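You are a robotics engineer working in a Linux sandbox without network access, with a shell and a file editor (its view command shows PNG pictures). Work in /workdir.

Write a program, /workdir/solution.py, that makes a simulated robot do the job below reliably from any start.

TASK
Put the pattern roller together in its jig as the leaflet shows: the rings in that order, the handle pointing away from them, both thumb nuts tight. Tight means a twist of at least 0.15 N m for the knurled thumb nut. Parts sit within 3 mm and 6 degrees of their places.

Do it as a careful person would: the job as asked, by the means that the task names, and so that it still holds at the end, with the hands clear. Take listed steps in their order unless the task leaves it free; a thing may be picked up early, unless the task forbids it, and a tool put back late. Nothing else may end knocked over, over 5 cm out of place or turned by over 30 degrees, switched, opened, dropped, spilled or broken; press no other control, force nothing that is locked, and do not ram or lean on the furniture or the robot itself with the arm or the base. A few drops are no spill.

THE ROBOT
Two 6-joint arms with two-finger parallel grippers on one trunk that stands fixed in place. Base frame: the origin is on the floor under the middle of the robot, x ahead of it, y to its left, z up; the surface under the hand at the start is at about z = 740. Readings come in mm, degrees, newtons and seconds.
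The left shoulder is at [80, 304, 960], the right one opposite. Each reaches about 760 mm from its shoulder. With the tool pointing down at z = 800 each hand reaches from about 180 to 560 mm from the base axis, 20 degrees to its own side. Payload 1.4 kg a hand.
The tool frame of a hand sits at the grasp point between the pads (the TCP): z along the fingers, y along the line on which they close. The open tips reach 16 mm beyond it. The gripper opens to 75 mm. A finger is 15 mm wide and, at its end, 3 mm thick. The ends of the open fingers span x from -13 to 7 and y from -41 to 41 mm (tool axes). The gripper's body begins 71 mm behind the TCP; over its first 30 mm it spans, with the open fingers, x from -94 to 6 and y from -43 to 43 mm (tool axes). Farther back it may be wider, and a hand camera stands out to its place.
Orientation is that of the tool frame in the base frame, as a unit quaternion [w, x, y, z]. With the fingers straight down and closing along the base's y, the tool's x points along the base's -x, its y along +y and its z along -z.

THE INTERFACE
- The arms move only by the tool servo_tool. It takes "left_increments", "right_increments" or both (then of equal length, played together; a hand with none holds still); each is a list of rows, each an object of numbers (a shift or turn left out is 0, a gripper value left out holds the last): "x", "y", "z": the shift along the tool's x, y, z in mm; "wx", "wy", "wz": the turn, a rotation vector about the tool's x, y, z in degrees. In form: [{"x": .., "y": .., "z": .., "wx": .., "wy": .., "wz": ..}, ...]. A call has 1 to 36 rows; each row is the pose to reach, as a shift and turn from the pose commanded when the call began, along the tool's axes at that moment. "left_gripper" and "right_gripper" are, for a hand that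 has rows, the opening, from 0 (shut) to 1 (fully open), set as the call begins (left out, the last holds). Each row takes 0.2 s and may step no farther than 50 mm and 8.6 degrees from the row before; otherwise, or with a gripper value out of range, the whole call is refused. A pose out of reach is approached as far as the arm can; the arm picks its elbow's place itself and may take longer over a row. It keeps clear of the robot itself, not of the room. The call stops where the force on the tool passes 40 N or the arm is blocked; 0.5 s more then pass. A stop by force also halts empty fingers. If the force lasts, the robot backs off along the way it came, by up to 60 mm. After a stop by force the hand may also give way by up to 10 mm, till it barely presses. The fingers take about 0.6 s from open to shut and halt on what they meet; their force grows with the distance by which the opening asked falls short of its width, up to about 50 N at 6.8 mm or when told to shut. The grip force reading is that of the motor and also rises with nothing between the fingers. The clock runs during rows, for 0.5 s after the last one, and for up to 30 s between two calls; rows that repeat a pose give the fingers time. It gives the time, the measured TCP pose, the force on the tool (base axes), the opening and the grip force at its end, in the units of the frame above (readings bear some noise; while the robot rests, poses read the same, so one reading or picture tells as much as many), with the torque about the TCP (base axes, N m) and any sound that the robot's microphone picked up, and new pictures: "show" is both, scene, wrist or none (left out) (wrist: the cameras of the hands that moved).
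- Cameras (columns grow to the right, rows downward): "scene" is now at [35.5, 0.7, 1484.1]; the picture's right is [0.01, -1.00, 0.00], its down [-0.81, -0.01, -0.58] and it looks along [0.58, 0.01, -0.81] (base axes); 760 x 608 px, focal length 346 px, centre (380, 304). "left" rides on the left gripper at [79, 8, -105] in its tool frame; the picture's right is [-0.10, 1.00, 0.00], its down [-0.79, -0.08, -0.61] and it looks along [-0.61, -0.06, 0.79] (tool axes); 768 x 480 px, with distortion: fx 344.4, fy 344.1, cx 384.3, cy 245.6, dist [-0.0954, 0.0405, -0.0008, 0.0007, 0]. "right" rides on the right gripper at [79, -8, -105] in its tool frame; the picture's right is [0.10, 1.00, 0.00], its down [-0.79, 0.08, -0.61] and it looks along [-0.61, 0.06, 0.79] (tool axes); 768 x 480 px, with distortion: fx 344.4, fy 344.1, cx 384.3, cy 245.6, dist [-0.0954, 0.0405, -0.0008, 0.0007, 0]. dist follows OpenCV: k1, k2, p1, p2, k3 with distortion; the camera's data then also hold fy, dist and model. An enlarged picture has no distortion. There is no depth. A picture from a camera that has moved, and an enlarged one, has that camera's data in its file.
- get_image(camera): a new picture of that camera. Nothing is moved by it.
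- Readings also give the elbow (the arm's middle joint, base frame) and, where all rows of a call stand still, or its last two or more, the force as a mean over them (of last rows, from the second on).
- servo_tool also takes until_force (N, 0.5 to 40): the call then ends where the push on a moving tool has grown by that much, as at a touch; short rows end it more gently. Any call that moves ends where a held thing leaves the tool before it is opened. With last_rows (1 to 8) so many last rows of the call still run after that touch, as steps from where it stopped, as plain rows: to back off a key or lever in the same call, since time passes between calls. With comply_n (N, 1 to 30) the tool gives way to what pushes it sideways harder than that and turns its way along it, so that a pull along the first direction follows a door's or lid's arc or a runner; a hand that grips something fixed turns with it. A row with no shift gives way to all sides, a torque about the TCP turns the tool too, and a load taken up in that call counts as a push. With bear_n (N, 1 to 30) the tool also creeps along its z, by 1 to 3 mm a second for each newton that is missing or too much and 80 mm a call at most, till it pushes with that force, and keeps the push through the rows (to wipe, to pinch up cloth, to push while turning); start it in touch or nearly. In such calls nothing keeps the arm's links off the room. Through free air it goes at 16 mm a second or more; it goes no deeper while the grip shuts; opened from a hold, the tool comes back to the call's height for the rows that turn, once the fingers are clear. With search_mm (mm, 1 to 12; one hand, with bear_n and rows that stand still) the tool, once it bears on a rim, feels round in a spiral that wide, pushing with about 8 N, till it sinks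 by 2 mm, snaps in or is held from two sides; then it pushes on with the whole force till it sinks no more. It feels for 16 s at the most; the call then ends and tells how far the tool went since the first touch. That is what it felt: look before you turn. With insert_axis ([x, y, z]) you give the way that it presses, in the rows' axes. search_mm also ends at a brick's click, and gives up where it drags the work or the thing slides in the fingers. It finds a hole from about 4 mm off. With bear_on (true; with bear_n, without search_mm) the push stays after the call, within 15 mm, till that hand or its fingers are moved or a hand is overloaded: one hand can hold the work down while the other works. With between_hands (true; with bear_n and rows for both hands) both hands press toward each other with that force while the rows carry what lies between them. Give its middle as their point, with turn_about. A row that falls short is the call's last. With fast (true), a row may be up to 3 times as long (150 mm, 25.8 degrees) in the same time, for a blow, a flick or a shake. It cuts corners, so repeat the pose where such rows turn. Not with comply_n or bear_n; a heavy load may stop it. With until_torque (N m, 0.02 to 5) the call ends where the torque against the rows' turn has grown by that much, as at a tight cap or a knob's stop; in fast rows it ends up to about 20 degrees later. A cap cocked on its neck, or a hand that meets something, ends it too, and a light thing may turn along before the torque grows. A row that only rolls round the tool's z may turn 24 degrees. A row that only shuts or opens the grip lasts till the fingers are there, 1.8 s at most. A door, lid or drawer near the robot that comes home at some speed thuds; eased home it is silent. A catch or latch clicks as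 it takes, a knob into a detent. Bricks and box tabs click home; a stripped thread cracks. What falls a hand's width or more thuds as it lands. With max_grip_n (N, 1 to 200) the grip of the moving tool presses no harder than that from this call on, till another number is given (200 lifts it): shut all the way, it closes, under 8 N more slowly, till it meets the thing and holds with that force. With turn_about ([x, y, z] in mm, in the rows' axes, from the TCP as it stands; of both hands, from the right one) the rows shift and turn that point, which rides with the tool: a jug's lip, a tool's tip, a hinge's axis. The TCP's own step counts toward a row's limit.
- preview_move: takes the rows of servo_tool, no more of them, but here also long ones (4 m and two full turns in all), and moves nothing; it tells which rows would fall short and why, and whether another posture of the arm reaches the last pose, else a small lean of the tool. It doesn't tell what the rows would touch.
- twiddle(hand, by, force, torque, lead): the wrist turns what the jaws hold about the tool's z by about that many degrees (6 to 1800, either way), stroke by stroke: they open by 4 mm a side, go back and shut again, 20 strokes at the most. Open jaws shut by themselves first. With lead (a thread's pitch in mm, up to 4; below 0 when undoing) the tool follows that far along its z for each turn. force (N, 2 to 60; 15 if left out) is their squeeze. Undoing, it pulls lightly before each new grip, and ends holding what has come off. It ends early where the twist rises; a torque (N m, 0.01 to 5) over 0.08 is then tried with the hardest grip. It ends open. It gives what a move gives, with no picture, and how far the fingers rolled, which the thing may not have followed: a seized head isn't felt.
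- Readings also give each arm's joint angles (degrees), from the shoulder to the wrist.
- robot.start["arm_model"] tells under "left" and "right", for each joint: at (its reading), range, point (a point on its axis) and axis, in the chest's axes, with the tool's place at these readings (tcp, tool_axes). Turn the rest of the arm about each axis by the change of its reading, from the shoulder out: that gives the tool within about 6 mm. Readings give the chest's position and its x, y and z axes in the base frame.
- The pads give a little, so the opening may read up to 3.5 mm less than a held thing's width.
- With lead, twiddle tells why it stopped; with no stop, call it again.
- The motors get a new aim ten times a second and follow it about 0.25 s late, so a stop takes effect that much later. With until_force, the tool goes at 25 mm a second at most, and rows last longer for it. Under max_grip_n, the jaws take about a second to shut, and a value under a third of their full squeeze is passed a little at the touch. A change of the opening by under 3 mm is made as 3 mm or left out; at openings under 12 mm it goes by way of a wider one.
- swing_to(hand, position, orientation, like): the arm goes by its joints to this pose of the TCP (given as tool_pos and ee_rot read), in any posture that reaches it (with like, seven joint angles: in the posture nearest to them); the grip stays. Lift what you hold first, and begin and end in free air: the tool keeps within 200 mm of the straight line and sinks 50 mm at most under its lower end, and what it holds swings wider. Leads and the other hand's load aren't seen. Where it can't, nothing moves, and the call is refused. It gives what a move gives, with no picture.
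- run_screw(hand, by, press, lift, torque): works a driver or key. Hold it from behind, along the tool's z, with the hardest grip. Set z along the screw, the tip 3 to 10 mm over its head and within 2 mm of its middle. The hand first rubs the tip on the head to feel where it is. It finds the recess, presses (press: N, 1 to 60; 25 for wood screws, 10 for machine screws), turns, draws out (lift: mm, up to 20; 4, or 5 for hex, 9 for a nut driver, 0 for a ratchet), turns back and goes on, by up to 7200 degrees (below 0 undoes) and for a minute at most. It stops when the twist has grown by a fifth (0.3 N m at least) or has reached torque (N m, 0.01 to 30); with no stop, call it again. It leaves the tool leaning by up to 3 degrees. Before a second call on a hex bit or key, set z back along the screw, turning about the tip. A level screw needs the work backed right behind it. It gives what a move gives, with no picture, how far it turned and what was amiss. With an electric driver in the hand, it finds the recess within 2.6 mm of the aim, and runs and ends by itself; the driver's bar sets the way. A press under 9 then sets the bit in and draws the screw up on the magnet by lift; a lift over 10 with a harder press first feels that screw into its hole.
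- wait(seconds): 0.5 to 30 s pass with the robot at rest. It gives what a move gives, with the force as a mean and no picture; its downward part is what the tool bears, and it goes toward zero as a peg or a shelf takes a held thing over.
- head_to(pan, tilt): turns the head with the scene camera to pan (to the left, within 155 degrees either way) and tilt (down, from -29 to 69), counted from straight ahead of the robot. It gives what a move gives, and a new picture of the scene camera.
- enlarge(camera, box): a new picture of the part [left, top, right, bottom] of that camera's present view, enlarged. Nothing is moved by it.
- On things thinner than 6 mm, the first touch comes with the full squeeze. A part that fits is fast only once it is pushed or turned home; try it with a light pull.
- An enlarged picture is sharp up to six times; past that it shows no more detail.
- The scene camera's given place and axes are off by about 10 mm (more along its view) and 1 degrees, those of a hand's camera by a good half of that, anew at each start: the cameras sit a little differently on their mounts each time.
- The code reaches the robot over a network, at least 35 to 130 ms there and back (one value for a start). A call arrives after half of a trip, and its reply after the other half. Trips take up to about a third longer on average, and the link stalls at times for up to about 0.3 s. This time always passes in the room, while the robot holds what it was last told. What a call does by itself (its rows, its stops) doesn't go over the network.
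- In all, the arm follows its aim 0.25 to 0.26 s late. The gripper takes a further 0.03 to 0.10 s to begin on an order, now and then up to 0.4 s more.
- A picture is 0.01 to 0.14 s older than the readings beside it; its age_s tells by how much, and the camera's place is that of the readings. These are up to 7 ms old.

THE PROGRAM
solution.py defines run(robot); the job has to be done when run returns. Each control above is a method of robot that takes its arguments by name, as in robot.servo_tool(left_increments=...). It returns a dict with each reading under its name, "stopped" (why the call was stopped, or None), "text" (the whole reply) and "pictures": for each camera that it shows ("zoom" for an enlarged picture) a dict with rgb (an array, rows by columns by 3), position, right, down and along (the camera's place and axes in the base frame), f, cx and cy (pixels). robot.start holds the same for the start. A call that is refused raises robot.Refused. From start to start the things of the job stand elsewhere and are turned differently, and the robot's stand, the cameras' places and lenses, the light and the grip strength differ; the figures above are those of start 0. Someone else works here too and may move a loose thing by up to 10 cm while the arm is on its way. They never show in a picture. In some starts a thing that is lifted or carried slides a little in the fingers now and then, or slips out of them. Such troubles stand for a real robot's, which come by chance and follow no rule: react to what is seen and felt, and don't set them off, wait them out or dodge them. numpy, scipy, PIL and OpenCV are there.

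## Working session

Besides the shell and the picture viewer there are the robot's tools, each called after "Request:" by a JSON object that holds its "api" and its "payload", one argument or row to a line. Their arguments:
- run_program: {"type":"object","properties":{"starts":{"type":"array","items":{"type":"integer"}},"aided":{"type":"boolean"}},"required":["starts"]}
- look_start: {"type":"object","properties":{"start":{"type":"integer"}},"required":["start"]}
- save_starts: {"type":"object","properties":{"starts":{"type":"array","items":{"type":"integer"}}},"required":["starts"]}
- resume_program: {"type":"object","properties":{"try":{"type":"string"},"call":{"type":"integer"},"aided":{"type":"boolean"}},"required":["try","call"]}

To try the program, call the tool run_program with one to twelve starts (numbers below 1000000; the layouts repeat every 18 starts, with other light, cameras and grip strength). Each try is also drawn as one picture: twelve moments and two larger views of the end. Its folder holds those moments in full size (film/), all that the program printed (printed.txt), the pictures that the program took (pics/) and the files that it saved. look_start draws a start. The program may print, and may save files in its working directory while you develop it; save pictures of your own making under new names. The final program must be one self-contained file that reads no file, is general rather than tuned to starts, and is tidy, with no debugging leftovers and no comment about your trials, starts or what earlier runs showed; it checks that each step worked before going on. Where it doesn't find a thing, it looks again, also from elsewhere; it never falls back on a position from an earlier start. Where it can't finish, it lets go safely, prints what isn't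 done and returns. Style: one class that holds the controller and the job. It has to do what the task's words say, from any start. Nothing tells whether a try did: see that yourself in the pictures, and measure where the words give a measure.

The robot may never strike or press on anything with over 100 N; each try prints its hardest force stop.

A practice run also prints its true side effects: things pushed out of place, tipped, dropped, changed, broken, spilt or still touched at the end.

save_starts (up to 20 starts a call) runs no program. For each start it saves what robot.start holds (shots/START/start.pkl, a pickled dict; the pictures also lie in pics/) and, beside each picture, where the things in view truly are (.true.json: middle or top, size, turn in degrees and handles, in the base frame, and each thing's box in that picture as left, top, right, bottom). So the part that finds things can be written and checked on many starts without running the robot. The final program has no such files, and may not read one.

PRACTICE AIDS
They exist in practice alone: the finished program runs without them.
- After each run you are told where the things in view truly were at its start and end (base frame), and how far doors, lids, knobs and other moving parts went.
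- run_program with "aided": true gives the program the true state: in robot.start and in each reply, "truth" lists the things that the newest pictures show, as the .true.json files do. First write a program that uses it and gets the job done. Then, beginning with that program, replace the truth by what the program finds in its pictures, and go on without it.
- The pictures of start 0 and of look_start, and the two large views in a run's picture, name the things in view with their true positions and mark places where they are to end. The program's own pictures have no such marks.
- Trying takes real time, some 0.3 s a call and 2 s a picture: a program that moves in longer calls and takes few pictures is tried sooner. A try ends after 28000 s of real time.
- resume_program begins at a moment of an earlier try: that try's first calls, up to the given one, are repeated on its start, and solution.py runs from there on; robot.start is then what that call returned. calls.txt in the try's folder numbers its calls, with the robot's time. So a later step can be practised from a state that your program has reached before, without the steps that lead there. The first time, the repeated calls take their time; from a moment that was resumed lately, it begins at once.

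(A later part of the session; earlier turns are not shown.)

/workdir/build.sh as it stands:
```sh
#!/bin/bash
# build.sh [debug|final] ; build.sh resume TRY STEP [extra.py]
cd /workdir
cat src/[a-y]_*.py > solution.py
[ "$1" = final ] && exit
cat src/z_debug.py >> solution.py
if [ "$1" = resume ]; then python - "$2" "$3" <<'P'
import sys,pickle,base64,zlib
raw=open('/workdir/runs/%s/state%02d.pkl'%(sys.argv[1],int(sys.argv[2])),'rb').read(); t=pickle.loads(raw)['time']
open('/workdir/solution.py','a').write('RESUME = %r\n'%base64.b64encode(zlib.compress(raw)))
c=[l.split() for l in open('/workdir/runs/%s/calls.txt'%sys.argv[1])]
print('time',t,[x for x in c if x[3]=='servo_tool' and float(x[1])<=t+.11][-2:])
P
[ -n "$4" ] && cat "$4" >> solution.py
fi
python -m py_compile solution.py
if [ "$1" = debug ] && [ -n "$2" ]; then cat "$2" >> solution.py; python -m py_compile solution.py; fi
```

```bash
cd /workdir && cat src/b_models.py src/d_scene.py src/i_look.py
```

```text
# The work: heights above the board, and the parts' shapes. The board's own height is a first guess.
BOARD_HEIGHT, TABLE, FOOT, SHOULDER, TIP = 752., -12., 8., 120.8, 141.8
JIG = shift(35, 20, 0)
ROUND_ROD, SQUARE_ROD = 25., -25.
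ROD_ENDS = carry(JIG, np.array([(0, y, z) for y in (-33, 33) for z in (100, TIP + 3)]))
LYING = turn(1, 90)


def both_faces(half, loops):
    return [(points + side * half * UP, side, weight) for side in (1, -1) for points, weight in loops]


BOARD_TOP = shape([block(-.01, 0, 150, 380)], step=10)
BOARD = shape([block(TABLE + .5, 0, 149.5, 379.3)], step=8)
BENCH = shape([block(TABLE - 30, TABLE, 400, 600, at=(185, 0))], step=100)
FITTINGS = shape([block(0, FOOT - .15, 27.4, 52.4, at=JIG[:2, 3])]
                 + [block(0, 5, 20, 3, at=(-35, y)) for y in (-188, -212)]
                 + [lathe((0, 3.5), (14, 3.5), at=(90, y), sides=16) for y in (-200, -260)])
FRAME = shape([lathe((FOOT, 3.97), (SHOULDER - .4, 3.97), (SHOULDER, 3.6), at=(0, ROUND_ROD), sides=32),
               block(FOOT, SHOULDER - .7, 3.9, 3.9, at=(0, SQUARE_ROD))]
              + [lathe((SHOULDER - drop, 2.96), (TIP - 1.4, 2.96), (TIP, 2), at=(0, y), sides=24)
                 for y, drop in ((ROUND_ROD, 0), (SQUARE_ROD, .7))],
              [(loop(FOOT, 13, 38, 4), 1, 1)], step=2)
RING = shape([lathe((-8.05, 18.3), (-6.9, 19.6), (6.9, 19.6), (8.05, 18.3), sides=56)],
             both_faces(8.05, [(loop(0, 18.3, sides=56), 1), (loop(0, 7.98), 3), (loop(0, 4.42), 3)]), trust=.4)
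BUSH = shape([lathe((-4.05, 10.4), (-3.35, 11), (3.35, 11), (4.05, 10.4))],
             both_faces(4.05, [(loop(0, 4.75), 2)]), step=1.5)
SLEEVE = shape([lathe((-22.2, 8.46), (-21.55, 8.95), (21.55, 8.95), (22.2, 8.46))],
               both_faces(22.2, [(loop(0, 6.25), 1)]))
NUT = shape([lathe((-2, 11.4), (-1.1, 12.25), (5.7, 12.25), (7.05, 11.4)), lathe((-7, 7.1), (-6.6, 7.5), (-2, 7.5))],
            both_faces(7.05, [(loop(0, 3.64), 2)]), step=1.5)
PLATE = shape([block(-4, 4, 38, 13.05, 4.2)],
              both_faces(4, [(loop(0, 3.3, at=(x, 0), sides=24), 2) for x in (25, -25)]))
HANDLE = shape([block(-12, 12, 12.05, 12.05, 3.2),
                carry(LYING, lathe((12, 7.5), (45, 11), (85, 12), (108, 10.4), (114, 5.1), sides=32))],
               both_faces(12, [(loop(0, 4.32, 4.32), 2)]))


# The hand, in the tool's frame. A finger's inner face is at y = 0.
FINGER_LINE = np.array([(-55.1, 2.5, -38), (-6.7, 0, 15.4), (6, 0, 16), (6, 3.1, 17.2), (6.3, 7.8, -10.7),
                        (6.4, 22, -45)])
FINGER_CUTS = [[(x, y, z) for x in (6.5, front) for y in (0, thick)]
               for z, front, thick in ((16, -7, 3), (-11, -31, 8), (-45, -69, 22), (-58, -94, 28), (-71, -94, 30))]
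FINGER_LINES = {side: shape([], [(FINGER_LINE * (1, side, 1), -1, 1)], step=1.) for side in (1, -1)}
FINGERS = {side: shape([np.array(cuts) * (1, side, 1) for cuts in (FINGER_CUTS[0] + FINGER_CUTS[1],
                                                                   sum(FINGER_CUTS[1:], []))]) for side in (1, -1)}
PALM = shape([block(-101, -71, 51, 46, at=(-44, 0)), lathe((-205, 36), (-101, 32), at=(-44, 0), sides=12),
              block(-137, -113, 48, 18, at=(28, 0)), carry(shift(79, 0, -105) @ turn(1, -37.5), block(-30, 0, 18, 27))])
FINGER_CRUST, PALM_CRUST = crust(FINGERS[1], 5), crust(PALM, 8)

# The arm: offsets from joint to joint, the joints' axes and ranges, and (link, kg, centre) of its masses.
LINKS = np.array([(20., 0, 0), (0, 0, 264), (-60, 0, 245), (0, 0, 74), (0, 0, 0)])
AXES, TOOL = (2, 1, 1, 1, 0, 2), np.array([44.2, 0, 166.3])
LOWEST, HIGHEST = np.array([-148, -88, 25, -88, 2, -118]), np.array([173, 118, 175, 88, 178, 118])
MASSES = [(1, 1.4, (0, 0, 132)), (2, 1., (-30, 0, 122)), (3, .45, (0, 0, 50)), (4, .4, (0, 0, 20)), (5, .7, (5, 0, 70))]
# Its errors: joint offsets, joint sag per N m, the stand's pose, the camera's mount, and the part of the stand's
# shift that fades near full stretch, where it would take the elbow more than the fading turn.
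USUAL_ERRORS = np.r_[np.zeros(6), 0, .04, .05, .7, .9, 1.2, np.zeros(15)]
ERROR_SPREAD = np.r_[.5, .7, 1.2, 2, 2, 3.5, .01, .1, .3, .4, .5, 1, np.repeat([12, 1, 6, .5, 12], 3)]
FADING_TURN = np.radians(8)
# The play between the first joint's motor and its link, either way.
BACKLASH = .13

# What the hands keep out of: the things at the table's ends, all beyond them and, in the base frame, the robot.
CLUTTER = shape([block(TABLE, 105, 200, 120, at=(260, y)) for y in (-535, 535)]
                + [block(TABLE, 600, 600, 50, at=(0, y)) for y in (-660, 660)], step=500)
TRUNK = shape([block(700, 880, 150, 600), lathe((700, 70), (1500, 70), sides=12)]
              + [lathe((700, 72), (1080, 72), at=(60, y), sides=12) for y in (-300, 300)], step=500)
MARGINS, HEADROOM = np.array([2., 4, 7, 12, 22]), 52.
CELL, FLOOR_PLAN = 1.5, np.mgrid[-600:460:1.5, -700:700:1.5].astype(np.float32)
PARKED = np.array([-28, -1.5, 97, 84.5, 90, -28])
PAD, STANDOFF, LIFT, HOVER, GRIP_FORCE = np.array([-.5, 0, 6]), 55., 10., 2., 30.

FLIP, ABOUT_TURN, SPINS = turn(0, 180), turn(2, 180), turn(2, np.arange(0, 360, 10))
AROUND, HALF_AROUND = np.arange(0, 360, 30), np.arange(0, 180, 15)


def kind(form, colour, count, width, rests, leans=(), holds=SPINS, twins=(*SPINS, *SPINS @ FLIP), sides=(EYE, FLIP)):
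    """What is known of a kind of part.

    Rests and leans are how it may be found, sides how it may be laid down. Holds are the frames on whose y the
    fingers close across its width, twins the turns that make no difference to it or that its holes' play allows."""
    return Record(form=form, colour=colour, count=count, width=width, rests=rests, leans=leans, sides=sides,
                  half=form.corners[:, 2].max(), round=holds is SPINS, holds=np.array(holds), twins=np.array(twins))


DISC_RESTS = [EYE, *turn(2, HALF_AROUND) @ LYING]
DISC_LEANS = [*turn(2, AROUND) @ turn(1, 18), *turn(2, AROUND) @ turn(1, 35)]
KINDS = {
    'teal ring': kind(RING, 'teal', 2, 40, DISC_RESTS, DISC_LEANS),
    'pink ring': kind(RING, 'pink', 2, 40, DISC_RESTS, DISC_LEANS),
    'yellow ring': kind(RING, 'yellow', 2, 40, DISC_RESTS, DISC_LEANS),
    'sleeve': kind(SLEEVE, 'black', 2, 18, DISC_RESTS),
    'plate': kind(PLATE, 'red', 1, 26,
                  rests=[*turn(2, np.arange(0, 180, 6)), *turn(2, np.arange(0, 180, 10)) @ turn(0, 90)],
                  holds=[shift(x, 0, 0) @ way for x in (0, -12, 12, -24, 24) for way in (EYE, ABOUT_TURN)],
                  twins=[turn(0, roll + cant) @ way for roll in (0, 180) for cant in (0, -2, 2, -3, 3, -4, 4)
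                         for way in (EYE, ABOUT_TURN)]),
    'handle': kind(HANDLE, 'wood', 1, 22, sides=turn(0, [0, 90, 180, 270]), twins=[EYE, FLIP],
                   rests=[pose @ turn(0, roll) for pose in turn(2, np.arange(0, 360, 6)) for roll in (0, 90)],
                   holds=[shift(x, 0, 0) @ turn(0, roll) @ way for x in (38, 58) for roll in HALF_AROUND
                          for way in (EYE, ABOUT_TURN)]),
    'nut': kind(NUT, 'brass', 2, 24, sides=turn(1, [0, 90, 105, 180]), twins=SPINS,
                rests=[EYE, FLIP, *SPINS[::2] @ LYING],
                leans=[*turn(2, AROUND) @ turn(1, 30), *turn(2, AROUND) @ turn(1, 150)]),
    'bush': kind(BUSH, 'white', 2, 22, DISC_RESTS, DISC_LEANS),
}


def step_of(index, name, y, z):
    """A step of the leaflet: a part's seat, the rims that its underside passes, the height above the seat at
    which it is let go, and that under which it can't have got stuck on the way."""
    half = KINDS[name].half
    rims = [rim for rim in (TIP, SHOULDER) if rim > z - half + 5]
    drop = {'handle': 1., 'plate': 3., 'nut': 7.}.get(name) or np.clip(SHOULDER - 10 + half - z, 3.5, 50)
    home = {'handle': 2.5, 'plate': 2.5, 'nut': 9.5}.get(name, 4.5)
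    return Record(index=index, name=name, pose=JIG @ shift(0, y, z) @ turn(2, -90), rims=rims, drop=drop, home=home)


STEPS = [step_of(index, *seat) for index, seat in enumerate([
    ('bush', ROUND_ROD, 12), ('sleeve', SQUARE_ROD, 30), ('teal ring', ROUND_ROD, 24),
    ('yellow ring', ROUND_ROD, 40), ('pink ring', ROUND_ROD, 56), ('handle', SQUARE_ROD, 64),
    ('pink ring', ROUND_ROD, 72), ('teal ring', ROUND_ROD, 88), ('yellow ring', ROUND_ROD, 104),
    ('bush', ROUND_ROD, 116), ('sleeve', SQUARE_ROD, 98), ('plate', 0, 124.5),
    ('nut', ROUND_ROD, 135.5), ('nut', SQUARE_ROD, 135.5)])]
# The agreement with a picture from which on a find may be a part, and that from which on it surely is one.
LIKELY, CERTAIN = .6, .75
# Where to feel for a hole, along and across the camera's line of sight.
FEELERS = [(0, 0), (0, 0), (-.8, 0), (.8, 0), (0, 0), (-1.5, 0), (0, .6), (0, -.6), (1.5, 0), (-.8, 0),
           (-2.2, 0), (2.2, 0)]
# The cant at which a ring's hole touches the stud at the top and is centred on it at the bottom.
CANT = 5.3
# The twist that the nuts are tightened with, in N m, and the fingers' opening between two strokes.
TIGHT, NUT_OPENING = .3, 33.


    # ---------------------------------------------------------------- the scene camera

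    @staticmethod
    def as_view(picture, pose=None, gain=1.):
        if pose is None:
            pose = shift(picture['position'])
            axes = np.array([picture['right'], picture['down'], picture['along']]).T
            pose[:3, :3] = Rotation.from_matrix(axes).as_matrix()
        return Record(rgb=(picture['rgb'] * gain).astype(np.float32), pose=pose, f=picture['f'],
                      centre=np.array([picture['cx'], picture['cy']]) - .5, cache={})

    def mosaic(self, whole, corners):
        """The part of the scene camera's view that holds the corners, stitched from enlarged pictures."""
        size = np.array(whole.rgb.shape[1::-1])
        tile, pixels = size // 4, self.project(whole, corners)[0].clip(0, size)
        count = np.ceil(np.ptp(pixels, axis=0) / tile).astype(int)
        first = np.clip((pixels.min(0) + pixels.max(0) - count * tile) / 2, 0, size - count * tile).astype(int)
        rows = []
        for row in range(count[1]):
            rows.append([])
            for column in range(count[0]):
                left, top = map(int, first + tile * (column, row))
                box = [left, top, left + int(tile[0]), top + int(tile[1])]
                piece = self.as_view(self.robot.enlarge(camera='scene', box=box)['pictures']['zoom'])
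                small = cv2.resize(piece.rgb, tuple(map(int, tile)), interpolation=cv2.INTER_AREA)
                plain = whole.rgb[box[1]:box[3], box[0]:box[2]]
                fair = (np.maximum(small, plain) < 245) & (small > 15)
                rows[-1].append(piece.rgb * np.median(plain[fair] / small[fair]))
                if not row and not column:
                    view = piece
        view.rgb, view.pose = np.vstack([np.hstack(row) for row in rows]), whole.pose
        return view

    def find_board(self, view):
        """The board's pose in the frame of the view, or None. It is the large oblong less red than the table."""
        x, y = np.mgrid[100:850:5, -700:700:5]
        pixels = self.project(view, np.dstack([x, y, np.full(x.shape, BOARD_HEIGHT)]))[0]
        soft = cv2.GaussianBlur(view.rgb, (0, 0), 1.5) + 5
        redness = np.log(soft[..., 0] / soft[..., 1])
        plan = self.sample(redness, pixels).clip(*np.percentile(redness, (3, 90)))
        inner, outer = cv2.blur(plan, (152, 60)), cv2.blur(plan, (164, 72))
        spot = np.unravel_index(np.where(x > 300, outer - inner, -1).argmax(), plan.shape)
        border = (outer[spot] * 164 * 72 - inner[spot] * 152 * 60) / (164 * 72 - 152 * 60)
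        mask = cv2.GaussianBlur((redness < (border + inner[spot]) / 2) * np.float32(200), (0, 0), 3)
        stencil = Record(**{**vars(view), 'rgb': np.dstack([mask] * 3)})
        pose = shift(x[spot], y[spot], BOARD_HEIGHT)
        slack = (30, 30, 30, 2, 2, 5)
        pose = self.fit([stencil], [(BOARD_TOP, pose)], pose[:3, 3], slack, reaches=(60, 40, 20, 10, 5))[0] @ pose
        motion, share, _ = self.fit([view], self.fixed(pose), pose[:3, 3], slack, reaches=(4, 3, 2, 2))
        return motion @ pose if share > .35 else None

    @staticmethod
    def fixed(board=EYE):
        return [(BOARD, board), (FITTINGS, board), (FRAME, board @ JIG)]

    def white_gain(self, view):
        """The gains that turn the board's top into a set grey."""
        x, y = np.mgrid[-140:141:10, -370:371:10]
        pixels, distance = self.project(view, np.dstack([x, y, 0 * x]))
        shown = (distance > 0) & (pixels > 0).all(-1) & (pixels < view.rgb.shape[1::-1]).all(-1)
        return 128 / np.median(self.sample(view.rgb, pixels)[shown], axis=0)

    def find_leaflet(self, view):
        """A shape around the leaflet, which leans behind the board and is paler than the table."""
        x, y = np.mgrid[158:330:2, -400:400:2]
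        plan = np.log(self.sample(view.rgb, self.project(view, np.dstack([x, y, np.full(x.shape, TABLE)]))[0]) + 8)
        pale = cv2.morphologyEx(np.uint8(plan[..., 0] - plan[..., 2] < .13), cv2.MORPH_CLOSE, np.ones((7, 7)))
        _, labels = cv2.connectedComponents(cv2.morphologyEx(pale, cv2.MORPH_OPEN, np.ones((15, 15))))
        sheet = (labels > 0) & (labels == np.bincount(labels[-1], labels[-1] > 0).argmax())
        foot = np.vstack([np.c_[x[sheet] - 4, y[sheet]], (330, -300), (330, 300), (440, -300), (440, 300)])
        foot = np.c_[foot[ConvexHull(foot).vertices], np.full(len(ConvexHull(foot).vertices), TABLE)]
        return shape([np.vstack([foot, foot + (110, 0, 257)])], step=500)

    # ---------------------------------------------------------------- looking around

    def scene_view(self, pan, tilt):
        self.state = self.robot.head_to(pan=pan, tilt=tilt)
        corners = np.array([(x, y, BOARD_HEIGHT) for x in (200, 780) for y in (-560, 600)])
        return self.mosaic(self.as_view(self.state['pictures']['scene']), corners)

    def survey(self, step=None):
        """Parks the arms and finds the board and the loose parts with the scene camera, also a step's on its rod."""
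        for arm in self.arms:
            self.park(arm)
        for pan, tilt in (0, 55), (10, 48), (-10, 62):
            view = self.scene_view(pan, tilt)
            board = self.find_board(view)
            if board is not None:
                break
        else:
            raise RuntimeError('the board is not to be seen')
        view.pose = inv(board) @ view.pose
        view.rgb *= self.white_gain(view)
        if not any(arm.sights for arm in self.arms):
            self.base = inv(board)
            self.map_room(self.find_leaflet(view))
        earlier, self.parts = self.parts, []
        threaded = step and self.find_on_rod(view, step, self.world()[1:])
        if threaded is not None:
            self.parts.append(Record(name=step.name, pose=threaded))
        for name in KINDS:
            screens, wanted = self.world()[1:], self.missing(name)
            found = self.detect(view, name, wanted, screens)
            found += [(CERTAIN - .02, part.pose) for part in earlier
                      if part.name == name and not self.on_rod(part.pose) and self.covered(view, part, screens) > .4
                      and all(norm(gap(part.pose, other)[:3]) > 12 for _, other in found)]
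            found.sort(key=lambda item: -item[0])
            self.parts += [Record(name=name, pose=pose) for _, pose in found[:wanted]]

    def covered(self, view, part, screens):
        """The share of a part that the screens hide."""
        return self.hidden(view.pose[:3, 3], carry(part.pose, KINDS[part.name].form.skin), screens, -.5).mean()

    def missing(self, name):
        return KINDS[name].count - sum(thing.name == name for thing in self.parts + self.seated)

    def forget(self, part):
        self.parts = [other for other in self.parts if other is not part]

    def viewpoints(self, arm, target, elbows=(55, 130)):
        """Joint readings, well above the work and within a range of the elbow, from which the hand sees the target."""
        postures = self.dice.uniform((-45, -20, elbows[0], 0, 60, -103), (70, 80, elbows[1], 80, 120, 103), (20000, 6))
        tools = self.forward(arm, postures)
        seen = (inv(tools @ self.mount(arm)) @ (*target, 1))[:, :3]
        fit = (abs(seen[:, :2] / abs(seen[:, 2:]) - (0, -.15)) < (.7, .35)).all(1) & (abs(seen[:, 2] - 240) < 240)
        floor = np.where(norm(tools[:, :2, 3] - JIG[:2, 3], axis=1) < 120, 195, 110)
        postures = postures[fit & (tools[:, 2, 3] > floor) & (tools[:, 2, 3] < 230) & (tools[:, 2, 2] < -.75)][:400]
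        return postures[self.leeway(arm, postures, self.cloud(75), self.relief()) == MARGINS[-1]]

    def learn_arm(self, arm):
        """Looks at the jig from postures far apart, some near full stretch, to learn where the hand truly is."""
        tried = []
        self.grip(arm, 75)
        for wanted, elbows in (4, (55, 130)), (6, (30, 38)):
            postures = self.viewpoints(arm, JIG[:3, 3] + 40 * UP, elbows)
            while len(postures) and len(arm.sights) < wanted and len(tried) < wanted + 6:
                others = tried or [postures.mean(0)]
                apart = norm((postures[:, None] - others) * (3, 1, 1, 1, 1, 1), axis=2).min(1)
                tried.append(postures[apart.argmax() if tried else apart.argmin()])
                if self.travel(arm, tried[-1]) and (arm.fingers or self.sight_fingers(arm)):
                    self.take_bearings(arm)
            if len(arm.sights) < 3:
                raise RuntimeError(f"the {arm.name} hand can't take its bearings")
        self.park(arm)

    def search(self, name):
        """Looks for a part that the scene camera doesn't show, with the hands' cameras."""
        found = []
        for x, y in (100, 20), (100, 130), (100, -110), (0, 260), (0, -260), (-100, 0), (130, 340), (130, -340):
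            arm = self.arms[y < 50]
            postures = self.viewpoints(arm, (x, y, 0))
            tools = arm.bias @ self.forward(arm, postures[np.argsort(-abs(postures[:, 5]))[:3]])
            if not any(self.go_to(arm, tool, tool) for tool in tools):
                continue
            self.take_bearings(arm)
            view = self.hand_view(arm)
            view.rgb *= self.white_gain(view)
            found += self.detect(view, name, 1, self.world()[1:] + self.fingers(arm))
            if any(score > CERTAIN for score, _ in found):
                break
        if not found:
            self.doubted = []
            raise RuntimeError('it is nowhere to be seen')
        self.parts.append(Record(name=name, pose=max(found, key=lambda item: item[0])[1]))

    def close_view(self, arm, name, pose, *more):
        corners = carry(pose, KINDS[name].form.corners)
        return self.hand_view(arm, np.vstack([corners - 6, corners + 6, *more]))

    def measure(self, arm, part):
        """A loose part's pose as seen from close by, and the view."""
        view, screens = self.close_view(arm, part.name, part.pose), self.world(part)[1:]
        if self.covered(view, part, screens) > .75:
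            return part.pose, view
        pose, share = self.refine(view, part.name, [part.pose], screens + self.fingers(arm))
        if share < .6:
            self.forget(part)
            self.doubted.append(part.pose[:3, 3])
            raise RuntimeError('it is not where it was')
        return pose, view

    def inspect(self, arm, part):
        pose, view = self.measure(arm, part)
        part.pose = self.settle(view, part.name, pose, -UP, 2.5)

    def check_hold(self, arm, view=None):
        """Measures how the part sits between the pads, which let it slide and swivel but keep it square to them."""
        held, tool = arm.held, self.tool(arm)
        view = view or self.close_view(arm, held.name, tool @ held.pose)
        view = Record(**{**vars(view), 'pose': self.mount(arm)})
        screens = [(FRAME, JIG), *self.fingers(arm), *self.placed(self.seated)]
        screens = [(form, inv(tool) @ pose) for form, pose in screens]
        square = moved(held.planned, gap(held.planned, held.pose) * (1, 1, 1, 0, 1, 0))
        askew = .3 if 'ring' in held.name else 1.5
        for swivels, slack in ([0], askew), (range(-60, 61, 10), askew), ([0], 8):
            guesses = shift(PAD) @ turn(1, swivels) @ shift(-PAD) @ square
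            pose, share = self.refine(view, held.name, guesses, screens, (4, 4, 4, slack, 8, slack), held.squash)
            if share > .5:
                held.pose = pose
                return
        raise RuntimeError("it doesn't sit in the fingers as it should")

    def gauge_squash(self, arm, before):
        """Finds how much the grip narrows a rubber ring, which makes it look farther away than just before."""
        held, eye = arm.held, self.mount(arm)[:3, 3]
        view, scale = self.close_view(arm, held.name, self.tool(arm) @ held.pose), 1.
        for _ in range(3):
            self.check_hold(arm, view)
            scale = np.clip(scale * norm(before[:3, 3] - eye) / norm(held.pose[:3, 3] - eye), .94, .99)
            held.squash = EYE - (1 - scale) * np.outer(*[np.r_[held.pose[1, :3], 0]] * 2)

    def sight_rods(self, arm, anchor, view, screens):
        """Corrects a trusted bias of the arm by where the view shows the rods.

        The joints' play is small: what goes beyond it is the frame leaning in its jig, and isn't followed."""
        things = self.fixed()[1:] + self.placed(part for part in self.seated if part.name == 'plate')
        screens = screens + self.fingers(arm) + self.placed(part for part in self.seated if part.name != 'plate')
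        slide, pivot = self.seek(view, things, 3, screens)[1], JIG[:3, 3] + (SHOULDER + 10) * UP
        motion, share, _ = self.fit([view], [(form, slide @ pose) for form, pose in things], pivot,
                                    (1, 1, 1, .25, .25, .25), screens, (8, 5, 3, 2, 2))
        if share > .35:
            error = gap(motion @ slide @ shift(pivot), shift(pivot))
            arm.bias = nudge(error * min(1, 2 / norm(error[:3])), pivot) @ anchor
            view.pose = arm.bias @ inv(anchor) @ view.pose

    def check_aim(self, arm, anchor):
        """Measures the held part and the rods in one close picture."""
        arm.bias = anchor
        view = self.close_view(arm, arm.held.name, self.tool(arm) @ arm.held.pose, ROD_ENDS)
        self.check_hold(arm, view)
        self.sight_rods(arm, anchor, view, self.carried(arm))
```

```bash
cd /workdir && cat src/z_debug.py; sed -n 850,900p runs/041_start69/calls.txt | cut -c1-220; cat runs/041_start69/printed.txt; ls runs/041_start69 runs/042_start69 keep/*
```

```text
# ================= development only =================
import os, pickle, time, traceback, base64, zlib
np.set_printoptions(precision=1, suppress=True, linewidth=220)
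OUT = open('out.txt', 'w')
T0 = time.time()
DBG = Record(view=None, n=0, fits=[], truth=None, seeks=[])
def LOG(*a):
    print(*a, file=OUT, flush=True)
def desc(T):
    return '%s h%.0f l%.0f r%.0f' % (T[:3, 3], np.degrees(np.arctan2(-T[0, 1], T[1, 1])), np.degrees(np.arcsin(-T[2, 0].clip(-1, 1))), np.degrees(np.arcsin(T[2, 1].clip(-1, 1))))
def pdesc(T):
    return '%s ax%s yaw%.1f' % (T[:3, 3], np.degrees(np.arcsin(T[:2, 2].clip(-1, 1))) * np.sign(T[2, 2]), np.degrees(np.arctan2(T[1, 0], T[0, 0])))
def snap(self, tag, things, screens=()):
    v = DBG.view; DBG.n += 1
    im = np.clip(v.rgb, 0, 255).astype(np.uint8).copy()
    try:
        for u in self.project(v, self.outline(v, things, screens)[0])[0]: cv2.circle(im, tuple((u * 16).astype(int)), 14, (0, 255, 0), -1, cv2.LINE_AA, 4)
    except Exception: pass
    cv2.putText(im, '%d %s' % (DBG.n, tag), (5, 25), 0, .8, (255, 255, 255), 2)
    cv2.imwrite('d%03d.jpg' % DBG.n, im[..., ::-1], [1, 80])
    return '#%d' % DBG.n
def true_of(name, near):
    T = DBG.truth
    if not T: return ''
    T = T['things'] if isinstance(T, dict) else T
    for t in T:
        if 'board' in t['name']: DBG.board = np.array([*t['centre'][:2], 752])
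    c = [t for t in T if name.split()[0] in t['name']]
    if not c or not hasattr(DBG, 'board'): return ''
    t = min(c, key=lambda t: norm(t['centre'] - DBG.board - near))
    return 'TRUE %s t%s y%s' % (t['centre'] - DBG.board - JIG[:3, 3] * (near[2] > 60), t.get('tilt'), t.get('yaw'))
def wrap(name, after=None, before=None):
    inner = getattr(Roller, name)
    def outer(self, *a, **k):
        if before: before(self, *a, **k)
        mark = len(DBG.fits)
        try:
            r = inner(self, *a, **k)
        except RuntimeError as e:
            LOG('%6.1f !! %s: %s' % (self.state['time_s'], name, e), np.array(DBG.fits[mark:][-4:]) * 100)
            if name in ('inspect', 'check_hold'): LOG('    ', snap(self, 'FAILED ' + name, self.placed(self.parts) + self.carried(a[0]), self.fingers(a[0])))
            raise
        if after:
            m = after(self, r, *a, **k)
            if m: LOG('%6.1f %s:' % (self.state['time_s'], name), m, (np.array(DBG.fits[mark:][-3:]) * 100).round().astype(int) if DBG.fits[mark:] else '')
        return r
    setattr(Roller, name, outer)
def keep(self, r, *a, **k): DBG.view = r
wrap('hand_view', keep); wrap('scene_view', keep)
wrap('fit', lambda self, r, *a, **k: DBG.fits.append(r[1]))
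wrap('seek', lambda self, r, *a, **k: DBG.seeks.append(r[0]))
wrap('survey', lambda self, r, *a: snap(self, 'survey', self.world()) + ' ' + '; '.join('%s %s' % (p.name, p.pose[:3, 3].round()) for p in self.parts))
def bearings_before(self, arm, *a): DBG.tool = self.tool(arm)
wrap('take_bearings', lambda self, r, arm: '%s %s off %s bias %s q3 %.0f v %s' % (arm.name, r, gap(DBG.tool, self.tool(arm)), gap(inv(arm.bias) @ self.tool(arm), self.tool(arm))[:3], self.angles(arm)[2], arm.errors[24:].round()) + ('' if r else snap(self, 'bearings', self.world())), bearings_before)
wrap('detect', lambda self, r, view, name, wanted, screens: '%s %s' % (name, [(round(s, 2), p[:3, 3].round()) for s, p in r]) if len(r) < wanted or any(s < .78 for s, _ in r) else None)
wrap('sight_fingers', lambda self, r, arm: str(arm.errors[18:24]))
def inspect_before(self, arm, part): DBG.pose = part.pose
wrap('inspect', lambda self, r, arm, part: '%s %s moved %s %s %s' % (part.name, pdesc(part.pose), gap(DBG.pose, part.pose), snap(self, 'inspect', [(KINDS[part.name].form, part.pose)], self.fingers(arm)), true_of(part.name, part.pose[:3, 3])), inspect_before)
def hold_before(self, arm, view=None): DBG.hold = arm.held.pose
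wrap('check_hold', lambda self, r, arm, view=None: None if view else '%s slid %s w %.1f F %s %s %s' % ('SINK ' + pdesc(inv(JIG) @ self.tool(arm) @ arm.held.pose) if DBG.pushing else '', gap(DBG.hold, arm.held.pose)[[0, 1, 2, 4]], self.width(arm), np.array(self.state[arm.name + '_wrist_force']).round(), snap(self, 'hold', self.carried(arm), self.fingers(arm)), true_of(arm.held.name, (self.tool(arm) @ arm.held.pose)[:3, 3])), hold_before)
wrap('check_aim', lambda self, r, arm, anchor: '%s corr %s slid %s F %s %s %s' % (pdesc(inv(JIG) @ self.tool(arm) @ arm.held.pose), gap(anchor @ inv(arm.bias) @ self.tool(arm), self.tool(arm))[:3], gap(DBG.hold, arm.held.pose)[[0, 1, 2, 4]], np.array(self.state[arm.name + '_wrist_force']).round(), snap(self, 'aim', [(FRAME, JIG)] + self.placed(self.seated) + self.carried(arm), self.fingers(arm)), true_of(arm.held.name, (self.tool(arm) @ arm.held.pose)[:3, 3])), bearings_before)
def rod_before(self, *a): DBG.seeks.clear()
wrap('find_on_rod', lambda self, r, view, step, screens: '%s score %.2f at seat %.2f median %.2f %s %s' % (None if r is None else (r[2, 3] - step.pose[2, 3]), max(DBG.seeks), DBG.seeks[0], np.median(DBG.seeks), snap(self, 'rod', [(KINDS[step.name].form, step.pose if r is None else r)], screens), true_of(step.name, (step.pose)[:3, 3])), rod_before)
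wrap('approach', lambda self, r, plan: None if r else 'NO', lambda self, plan: LOG('       plan %s %s q%.2f open %s %s %s' % (plan.part.name, plan.arm.name, plan.quality, plan.opening, desc(plan.part.pose @ plan.grasp), '' if not hasattr(plan, 'spot') else plan.carry_out.__name__ + ' to ' + pdesc(plan.spot))))
wrap('release', None, lambda self, arm, opening: LOG('       release at', desc(self.tool(arm)), pdesc(self.tool(arm) @ arm.held.pose) if arm.held else ''))
def follow_before(self, arm, path, pace, *a, **k):
    DBG.pushing = k.get('pushing')
    if np.ndim(pace): LOG('       travel %s to %s pace %s' % (arm.name, desc(arm.bias @ self.forward(arm, path[-1])), np.percentile(pace, (0, 25, 50)).round()))
wrap('follow', None, follow_before)
wrap('reach', lambda self, r, arm, tool, *a: 'miss %s' % gap(self.tool(arm), tool) if self.miss(arm, tool) > (a[0] if a else 1) + .3 else None)
wrap('servo', lambda self, r, arm, *a, **k: ' '.join(x for x in self.state if 'reach' in x))
wrap('sight_nut', lambda self, r, *a: 'height %.2f' % r)
wrap('plan_strokes', lambda self, r, *a: 'q%.2f %s lean %s %s' % (r.quality, r.arm.name, r.lean, r.headings[[0, -1]]) if r.quality else 'none')
wrap('stroke', lambda self, r, plan, part, *a, **k: '%s %s | %s | %s' % (a, (float(r[0]), r[1]), DBG.stroke, true_of('nut', part.pose[:3, 3])))
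def stroke_after(self, r, arm, path, *a, **k):
    if a and np.ndim(a[0]) == 0 and a[0] == 20: DBG.stroke = 'at %s T %s F %s w %.1f %s %s' % (desc(inv(JIG) @ self.tool(arm) @ shift(-.5, 0, 10)), (np.array(self.state[arm.name + '_ft_torque']) * 100).round(), np.array(self.state[arm.name + '_wrist_force']).round(), self.width(arm), str(self.state['stopped'])[:50], true_of('frame', JIG[:3, 3] + 70 * UP))
wrap('follow', stroke_after)
wrap('gauge_squash', lambda self, r, arm, before: 'scale %.3f' % np.linalg.det(arm.held.squash))
wrap('allowed', lambda self, r, *a: None if r else 'NO')
wrap('go_to', lambda self, r, *a: None if r else 'NO')
wrap('thread'); wrap('fetch'); wrap('lay_down'); wrap('screw')
def checkpoint(self, step):
    LOG('===== step', step.index, step.name, 'time %.1f real %.0f' % (self.state['time_s'], time.time() - T0), true_of('frame', JIG[:3, 3] + 70 * UP))
    arms = [{k: v for k, v in vars(a).items() if k != 'lens'} | {'lens': Record(f=a.lens.f, centre=a.lens.centre)} for a in self.arms]
    if not os.path.exists('state%02d.pkl' % step.index): pickle.dump(dict(base=self.base, parts=self.parts, seated=len(self.seated), arms=arms, leaflet=DBG.leaflet, time=self.state['time_s']), open('state%02d.pkl' % step.index, 'wb'))
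wrap('install', None, checkpoint)
def keep_leaflet(self, r, *a): DBG.leaflet = r
wrap('find_leaflet', keep_leaflet)
class Spy:
    def __init__(self, robot): self.robot = robot
    def __getattr__(self, name):
        f = getattr(self.robot, name)
        if name in ('start', 'Refused'): return f
        def call(**k):
            r = f(**k)
            for line in r.get('text', '').split('\n'):
                if 'sound' in line or 'heard' in line: LOG('       SOUND', line)
            if r.get('truth'): DBG.truth = r['truth']
            return r
        return call
RESUME = None
def resume(robot):
    s = pickle.loads(zlib.decompress(base64.b64decode(RESUME)))
    self = Roller.__new__(Roller)
    self.robot, self.state, self.dice, self.shunned = robot, robot.start, np.random.default_rng(0), []; self.doubted = []
    self.base, self.parts, self.seated, self.arms = s['base'], s['parts'], [Record(name=t.name, pose=t.pose) for t in STEPS[:s['seated']]], [Record(**a) for a in s['arms']]
    for a in self.arms: a.errors = np.r_[a.errors, 0, 0, 0][:27]; vars(a).setdefault('play', 0.); vars(a).setdefault('scatter', np.zeros(6)); vars(a).setdefault('doubt', 1.)
    DBG.leaflet = s['leaflet']; self.map_room(s['leaflet'])
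    if 'left_tool_pos' not in self.state: self.state = robot.wait(seconds=.5)
    return self
def run(robot):
    try:
        if RESUME:
            self = resume(Spy(robot))
            print(self.assemble())
            for arm in self.arms: self.park(arm)
        else:
            Roller(Spy(robot)).build()
    except Exception:
        LOG(traceback.format_exc()); print('CRASH', traceback.format_exc().splitlines()[-1])
    LOG('real %.0f' % (time.time() - T0))
850 894.2 s servo_tool
851 895.2 s servo_tool
852 897.4 s servo_tool
853 898.3 s servo_tool
854 899.9 s servo_tool
855 903.1 s servo_tool
856 904.0 s servo_tool
857 906.2 s servo_tool
858 907.2 s servo_tool
859 908.1 s servo_tool
860 913.5 s servo_tool
861 914.5 s servo_tool
862 916.6 s servo_tool
863 916.7 s enlarge
864 916.9 s enlarge
865 918.0 s servo_tool
866 919.0 s servo_tool
867 924.3 s servo_tool
868 925.3 s servo_tool
869 927.5 s servo_tool
870 928.4 s servo_tool
871 933.8 s servo_tool
872 934.8 s servo_tool
873 936.9 s servo_tool
874 937.9 s servo_tool
875 939.3 s servo_tool
876 940.2 s servo_tool
877 940.5 s preview_move
878 944.7 s servo_tool
879 945.8 s head_to
880 945.8 s enlarge
881 945.9 s enlarge
882 946.0 s enlarge
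883 946.0 s enlarge
884 946.1 s enlarge
885 946.2 s enlarge
886 946.3 s enlarge
887 946.4 s enlarge
888 950.2 s servo_tool
889 950.5 s preview_move
890 956.3 s servo_tool
891 956.4 s preview_move
892 957.3 s servo_tool
893 957.4 s enlarge
894 957.5 s enlarge
895 959.4 s servo_tool
896 959.4 s enlarge
897 961.1 s servo_tool
898 962.1 s servo_tool
899 963.1 s servo_tool
900 964.5 s servo_tool
Step 13, nut: the fingers missed it
Step 13, nut: it is not to be seen on its rod
Step 13, nut: it is not where it was
Step 13, nut: it is not to be seen on its rod
Step 13, nut: it is not where it was
Step 13, nut: it is not to be seen on its rod
Step 13, nut: it is not where it was
Step 13, nut: it is not where it was
Step 13, nut: it is not to be seen on its rod
Step 13, nut: it is not to be seen on its rod
Not done: nut, nut.
keep/042_start69:
calls.txt
d001.jpg
d002.jpg
d003.jpg
film
film.png
out.txt
pics
printed.txt
solution.py
state12.pkl

runs/041_start69:
calls.txt
film.png
printed.txt
solution.py

runs/042_start69:
calls.txt
d001.jpg
d002.jpg
d003.jpg
film
film.png
out.txt
pics
printed.txt
solution.py
state12.pkl
```

```bash
cd /workdir && cat keep/042_start69/out.txt | cut -c1-330 | head -60; cat src/f_arm.py
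```

```text
time_s: 933.8
left_tool_pos: [522.0, 124.5, 897.1]
left_ee_rot: [0.192, 0.581, 0.769, -0.182]
left_wrist_force: [-5.1, 1.8, 0.9]
left_ft_torque: [-0.04, -0.02, 0.05]
left_gripper_width: 21.3
left_grip_force: 50.0
left_joint angles: [15.6, 45.0, 0.0, 61.6, 59.3, 62.4, -55.1]
left_elbow: [259.0, 244.0, 1146.9]
right_tool_pos: [250.3, -422.5, 1020.3]
right_ee_rot: [0.0, 0.0, 1.0, 0.002]
right_wrist_force: [1.8, -0.4, 0.6]
right_ft_torque: [0.02, 0.01, -0.01]
right_gripper_width: 34.1
right_grip_force: 0.0
right_joint angles: [-27.8, -1.0, 0.0, 96.4, 84.7, 89.7, -27.7]
right_elbow: [74.0, -306.9, 1224.0]
left joints allow a turn about the tool's z of: [60.0, -180.0]
chest position: [-0.0, 0.0, 960.0]
chest axes: [[1.0, 0.0, 0.0], [0.0, 1.0, 0.0], [0.0, 0.0, 1.0]]
head pan, tilt: [0.0, 55.0]
start [523.  119.1 888.8] h-75 l30 r-3 w21.3 g50 [-0.04, -0.02, 0.05] [-5.1, 1.8, 0.9] [('plate', [520.0, 90.0, 877.0], -91.0, 0), ('b nut', [520.0, 115.0, 888.0], 44.0, 0)] None
right [('plate', [520.0, 90.0, 877.0], -91.0, 0), ('b nut', [520.0, 115.0, 888.0], 44.0, 0)]
scene [('plate', [520.0, 90.0, 877.0], -91.0, 0), ('b nut', [520.0, 115.0, 888.0], 44.0, 0)]
left [('plate', [520.0, 90.0, 877.0], -91.0, 0), ('b nut', [520.0, 115.0, 888.0], 44.0, 0)]
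open [523.  119.  888.5] h-75 l31 r-3 w33.3 g0 [0.02, 0.01, 0.03] [-2.7, 0.4, 0.2] [('plate', [520.0, 90.0, 877.0], -91.0, 1), ('b nut', [520.0, 115.0, 888.0], 44.0, 0)] None
back [518.8 147.6 933. ] h-75 l30 r-3 w33.3 g0 [0.0, 0.01, 0.02] [6.6, -2.0, 0.5] [('plate', [520.0, 90.0, 877.0], -91.0, 1), ('b nut', [520.0, 115.0, 888.0], 44.0, 0)] None
       travel left to [-232.8  423.   266.2] h0 l-0 r-0 pace [ 4. 36. 36.]
 943.2 detect: nut [(0.9, array([-114., -308.,    7.])), (0.66, array([246.,  57.,   0.]))] [47 52 51]
 943.2 survey: #1 nut [-114. -308.    7.]; nut [246.  57.   0.] [47 52 51]
       travel left to [-112.2  157.6  159.5] h-38 l6 r6 pace [ 4. 30. 36.]
 951.5 sight_fingers: [-1.2  3.6  1.   0.   0.1 -0.3] [89]
 951.5 take_bearings: left True off [ 7.7  5.6  1.2  1.1 -5.9  5.2] bias [-0.  0. -0.] q3 102 v [0. 0. 0.] [84]
       travel left to [-214.8 -191.5  190.3] h43 l12 r-44 pace [ 4. 36. 36.]
 956.8 take_bearings: left True off [-6.8  1.2  3.4 -1.1  0.5 -0. ] bias [-0.1  0.1 -0.2] q3 111 v [0. 0. 0.] [49 82]
       travel left to [-248.8  314.   152.6] h57 l-25 r-22 pace [ 4. 36. 36.]
 962.1 take_bearings: left True off [-0.  -0.3  2.   0.5  0.3 -0.2] bias [-0.2 -0.1  0.5] q3 112 v [0. 0. 0.] [80 81 81]
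       travel left to [-105.8   22.2  218.3] h79 l2 r-5 pace [ 4. 34. 36.]
 967.0 take_bearings: left True off [ 1.   0.1  0.1 -0.   0.1 -0.1] bias [0.2 0.1 0.2] q3 82 v [0. 0. 0.] [84]
       travel left to [133.5 306.8 182.8] h-72 l25 r22 pace [ 4. 36. 36.]
 973.7 take_bearings: left False off [-0.3 -0.  -0.1 -0.  -0.1  0. ] bias [0. 0. 0.] q3 36 v [0. 0. 0.]#2 [35 68 47]
       travel left to [ 28.2 -56.2 209.9] h-118 l-18 r24 pace [ 4. 36. 36.]
 978.6 take_bearings: left False off [0. 0. 0. 0. 0. 0.] bias [0. 0. 0.] q3 38 v [0. 0. 0.]#3 [68 68 68]
       travel left to [ -86.3 -219.   135.2] h28 l31 r-13 pace [ 4. 36. 36.]
 985.5 take_bearings: left True off [ 0.1 -0.2 -2.9  0.2  0.1  0.1] bias [ 0.1 -0.2 -0.2] q3 33 v [0. 0. 0.] [92]
       travel left to [  6.9 -40.8 196.6] h13 l1 r-27 pace [ 4. 24. 36.]
 988.8 take_bearings: left True off [13.1  7.9 -4.8  0.2  0.5  0.6] bias [-0.   0.8 -0.3] q3 34 v [-25. -14.   8.] [40 88]
       travel left to [-248.3  359.6  267.9] h6 l3 r4 pace [ 4. 36. 36.]
       travel right to [ -32.5 -108.9  224.9] h35 l37 r1 pace [ 4. 36. 36.]
1000.1 sight_fingers: [-7.9 -4.3  2.7 -0.3 -0.   0.5] [86]
1000.1 take_bearings: right True off [ 8.2 10.1 -8.2  0.4  0.5  0.3] bias [ 0.  0. -0.] q3 85 v [0. 0. 0.] [87]
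       travel right to [-160.2 -381.1  161.4] h-10 l3 r27 pace [ 4. 36. 36.]
1004.4 take_bearings: right True off [-3.3  3.2 -4.   1.1  0.6 -0.2] bias [-0.  -0.2 -0.3] q3 116 v [0. 0. 0.] [85]
       travel right to [-219.4  -24.6  156.4] h-22 l25 r-8 pace [ 4. 36. 36.]
1008.7 take_bearings: right True off [ 1.1  0.1  3.2  0.1 -0.   0.2] bias [ 0.4 -0.2  0.6] q3 72 v [0. 0. 0.] [89]
       travel right to [-154.9 -265.6  166.1] h116 l23 r-19 pace [ 4. 36. 36.]
1014.6 take_bearings: right True off [-2.6 -0.1 -0.6 -0.1  0.1 -0.3] bias [-1.4  0.1  0. ] q3 130 v [0. 0. 0.] [86]
       travel right to [ 101.  -309.9  132.3] h65 l19 r-2 pace [ 4. 32. 36.]
1018.4 take_bearings: right True off [ 0.3  1.  -1.7 -0.   0.3  0.1] bias [-0.1  0.3 -0.1] q3 26 v [0. 0. 0.] [87]
       travel right to [-26.8 -28.3 206.6] h128 l-24 r-18 pace [ 4. 34. 36.]

    # ---------------------------------------------------------------- the arms and their errors

    @staticmethod
    def links(side, angles):
        """The frames of an arm's six joints in the base frame; side is 1 for the right arm, -1 for the left."""
        frames, signed = [EYE], (angles - (0, 0, 0, 0, 90, 0)) * (side, 1, 1, 1, side, side)
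        for k, offset in enumerate([(60, -300 * side, 960), *LINKS]):
            frames.append(frames[-1] @ shift(offset) @ turn(AXES[k], signed[..., k]))
        return frames[1:]

    @staticmethod
    def solve(side, tool):
        """The joint angles that put the tool at a pose in the base frame."""
        wrist = tool[..., :3, 3] - tool[..., :3, :3] @ TOOL - (60, -300 * side, 960)
        heading = np.degrees(np.arctan2(wrist[..., 1], wrist[..., 0]))
        local = turn(2, -heading) @ tool
        pitch = np.arctan2(local[..., 0, 2], local[..., 2, 2]) % (2 * np.pi)
        out = norm(wrist[..., :2], axis=-1) - LINKS[0][0] - LINKS[3][2] * np.sin(pitch)
        up = wrist[..., 2] - LINKS[3][2] * np.cos(pitch)
        upper, lower = norm(LINKS[1]), norm(LINKS[2])
        bend = np.arccos(np.clip((out ** 2 + up ** 2 - upper ** 2 - lower ** 2) / (2 * upper * lower), -1, 1))
        shoulder = np.arctan2(out, up) - np.arctan2(lower * np.sin(bend), upper + lower * np.cos(bend))
        elbow = bend - np.arctan2(LINKS[2][0], LINKS[2][2])
        return np.degrees(np.stack([side * np.radians(heading), shoulder, elbow, pitch - shoulder - elbow,
                                    np.pi / 2 - side * np.arcsin(local[..., 1, 2].clip(-1, 1)),
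                                    side * np.arctan2(local[..., 1, 0], local[..., 1, 1])], -1))

    def loads(self, side, angles):
        """The torque of the arm's weight at each joint, in N m."""
        frames = self.links(side, angles)
        weights = [(k, kg * 9.81e-3, frames[k][..., :3, :] @ (*middle, 1)) for k, kg, middle in MASSES]
        moments = [sum(np.cross(UP, place - frame[..., :3, 3]) * weight for k, weight, place in weights if k >= joint)
                   for joint, frame in enumerate(frames)]
        torques = [(moment * frame[..., :3, axis]).sum(-1) for moment, frame, axis in zip(moments, frames, AXES)]
        return np.stack(torques, -1) * (side, 1, 1, 1, side, side)

    def stand(self, errors):
        return nudge(errors[12:18]) @ self.base

    @staticmethod
    def faded(frames, errors):
        """The shift that the hand has lost by the arm's stretch."""
        shoulder, elbow, wrist = (frame[..., :3, 3] for frame in frames[1:4])
        turning = abs((wrist - shoulder) @ errors[24:]) / (norm(np.cross(elbow - shoulder, wrist - elbow), axis=-1) + 1)
        return errors[24:] * (1 - FADING_TURN / np.maximum(turning, FADING_TURN))[..., None]

    def forward(self, arm, angles, errors=None, loads=None):
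        """Where the tool truly is, in the world, at these joint readings."""
        errors = arm.errors if errors is None else errors
        bent = angles + errors[:6] + errors[6:12] * (self.loads(arm.side, angles) if loads is None else loads)
        frames = self.links(arm.side, bent)
        return self.stand(errors) @ shift(-self.faded(frames, errors)) @ frames[-1] @ shift(TOOL)

    def backward(self, arm, tool):
        """The joint readings at which the tool is at a pose in the world."""
        tool = inv(arm.bias @ self.stand(arm.errors)) @ tool
        bent = self.solve(arm.side, tool)
        for _ in range(5):
            faded = self.faded(self.links(arm.side, bent), arm.errors)
            if not faded.any():
                break
            bent = self.solve(arm.side, shift(faded) @ tool)
        bent = bent - arm.errors[:6]
        return bent - arm.errors[6:12] * self.loads(arm.side, bent)

    def reading(self, arm):
        pose = shift(self.state[arm.name + '_tool_pos'])
        pose[:3, :3] = Rotation.from_quat(np.roll(self.state[arm.name + '_ee_rot'], -1)).as_matrix()
        return pose

    def motors(self, arm):
        return self.solve(arm.side, self.reading(arm))

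    def angles(self, arm):
        return self.motors(arm) + (arm.play, 0, 0, 0, 0, 0)

    def tool(self, arm):
        return arm.bias @ self.forward(arm, self.angles(arm))

    @staticmethod
    def mount(arm):
        return moved(arm.mount, arm.errors[18:24])

    def new_arm(self, name, side):
        arm = Record(name=name, side=side, errors=USUAL_ERRORS.copy(), bias=EYE, sights=[], fingers=None, held=None,
                     play=0., scatter=np.zeros(6), doubt=1.)
        arm.mount = inv(self.reading(arm)) @ self.as_view(self.robot.start['pictures'][name]).pose
        arm.size = np.array(self.robot.start['pictures'][name]['rgb'].shape[1::-1])
        arm.lens = self.as_view(self.robot.start['pictures'][name])
        return arm

    def calibrate(self, arm):
        """Fits the joints' offsets and sag, the arm's stand and the camera's mount to all that was sighted."""
        angles, cameras, weights = (np.array(column) for column in zip(*arm.sights))
        loads = self.loads(arm.side, angles)

        def misses(errors):
            mount = moved(arm.mount, errors[18:24])
            miss = np.einsum('nij,nj->ni', weights, gap(cameras, self.forward(arm, angles, errors, loads) @ mount))
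            return np.r_[(miss / (1 + (miss / 3) ** 2) ** .25).ravel(), arm.fingers[1] @ gap(arm.fingers[0], mount),
                         (errors - USUAL_ERRORS) / ERROR_SPREAD]

        guesses, miss = [arm.errors], gap(cameras[-1], self.forward(arm, angles[-1]) @ self.mount(arm))[:3]
        if angles[-1, 2] < 60 and norm(miss) > 2.5:
            guesses.append(np.r_[arm.errors[:24], miss + 10 * unit(miss)])
        arm.errors = min((least_squares(misses, guess, method='lm') for guess in guesses), key=lambda fit: fit.cost).x

    @staticmethod
    def whitener(information, floor):
        """The matrix that turns a pose's miss into standard deviations, for a model good to the floor."""
        return np.linalg.cholesky(inv(inv(information + 1e-6 * np.eye(6)) + np.diag(np.square(floor)))).T

    # ---------------------------------------------------------------- the hand cameras

    def fingers(self, arm, forms=FINGERS):
        half = self.state[arm.name + '_gripper_width'] / 2
        return [(form, self.tool(arm) @ shift(0, side * half, 0)) for side, form in forms.items()]

    def hand_view(self, arm, points=None):
        """A picture without distortion from the hand: all of its view, or the part that holds the points."""
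        arm.lens.pose = self.tool(arm) @ self.mount(arm)
        middle, half = arm.size / 2, arm.size / 2
        if points is not None:
            pixels = self.project(arm.lens, points)[0].clip(0, arm.size)
            half = half * np.clip(((np.ptp(pixels, axis=0) + 24) / arm.size).max(), 1 / 5, 1)
            middle = np.clip((pixels.min(0) + pixels.max(0)) / 2, half, arm.size - half)
        box = [int(edge) for edge in (*(middle - half), *(middle + half))]
        return self.as_view(self.robot.enlarge(camera=arm.name, box=box)['pictures']['zoom'], arm.lens.pose)

    def sight_fingers(self, arm):
        """Measures the camera's place on the hand from the outline of the open fingers. Tells whether it could."""
        tool, lines = self.tool(arm), self.fingers(arm, FINGER_LINES)
        view = self.hand_view(arm, carry(tool, np.array([(-20, -62, 0), (20, 62, 30), (-20, 0, -30)])))
        camera, tries = view.pose, []
        for back in range(-16, 17, 2):
            view.pose = camera @ shift(0, 0, back)
            score, slide = self.seek(view, lines, 16)
            tries.append((score, inv(slide) @ view.pose))
        view.pose = max(tries, key=lambda found: found[0])[1]
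        motion, share, information = self.fit([view], lines, view.pose[:3, 3], (8, 8, 8, .5, .5, .5),
                                              reaches=(12, 8, 5, 3, 2, 2))
        if share > .6:
            axes = np.kron(np.eye(2), tool[:3, :3])
            arm.fingers = inv(motion @ tool) @ view.pose, self.whitener(information, [.1] * 3 + [.02] * 3) @ axes
            arm.errors[18:24] = gap(arm.mount, arm.fingers[0])
        return share > .6

    def take_bearings(self, arm):
        """Measures the hand's place against all that is known, and learns from it. Tells whether it could."""
        arm.bias = EYE
        view, screens = self.hand_view(arm), self.fingers(arm) + self.carried(arm)
        handle = next((part for part in self.seated if part.name == 'handle'), None)
        things, screens = self.world(handle), screens + self.placed([handle] if handle else [])
        slack = max(2, 12 / (1 + len(arm.sights))) * np.array([1, 1, 1, .3, .3, .3])
        slack[:3] += np.interp(self.angles(arm)[2], (35, 55), (4, 0))
        believed, best = view.pose, (0.,)
        for widening in (0, 1, 2) if arm.sights else (1, 1, 1.5):
            view.pose = believed
            if widening:
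                view.pose = inv(self.align(view, things, widening * slack, screens)) @ believed
            motion, share, information = self.fit([view], things, view.pose[:3, 3], slack, screens, (8, 6, 4, 3, 2, 2))
            if share > best[0] + .03:
                best = share, inv(motion) @ view.pose, information
            if share > .82:
                break
        if best[0] < .68:
            return False
        arm.sights.append((self.angles(arm), best[1], self.whitener(best[2], [.5] * 3 + [.12] * 3)))
        self.calibrate(arm)
        arm.bias = best[1] @ inv(self.tool(arm) @ self.mount(arm))
        return True

    @staticmethod
    def placed(parts, without=None):
        return [(KINDS[part.name].form, part.pose) for part in parts if part is not without]

    def world(self, without=None):
        """The shapes and poses of all that stands still, the board first."""
        return self.fixed() + self.placed(self.seated + self.parts, without)

    def carried(self, arm):
        return [(KINDS[arm.held.name].form, self.tool(arm) @ arm.held.pose)] if arm.held else []
```

```bash
cd /workdir && ./build.sh debug dev/lean1.py
```

```text
(no output)
```

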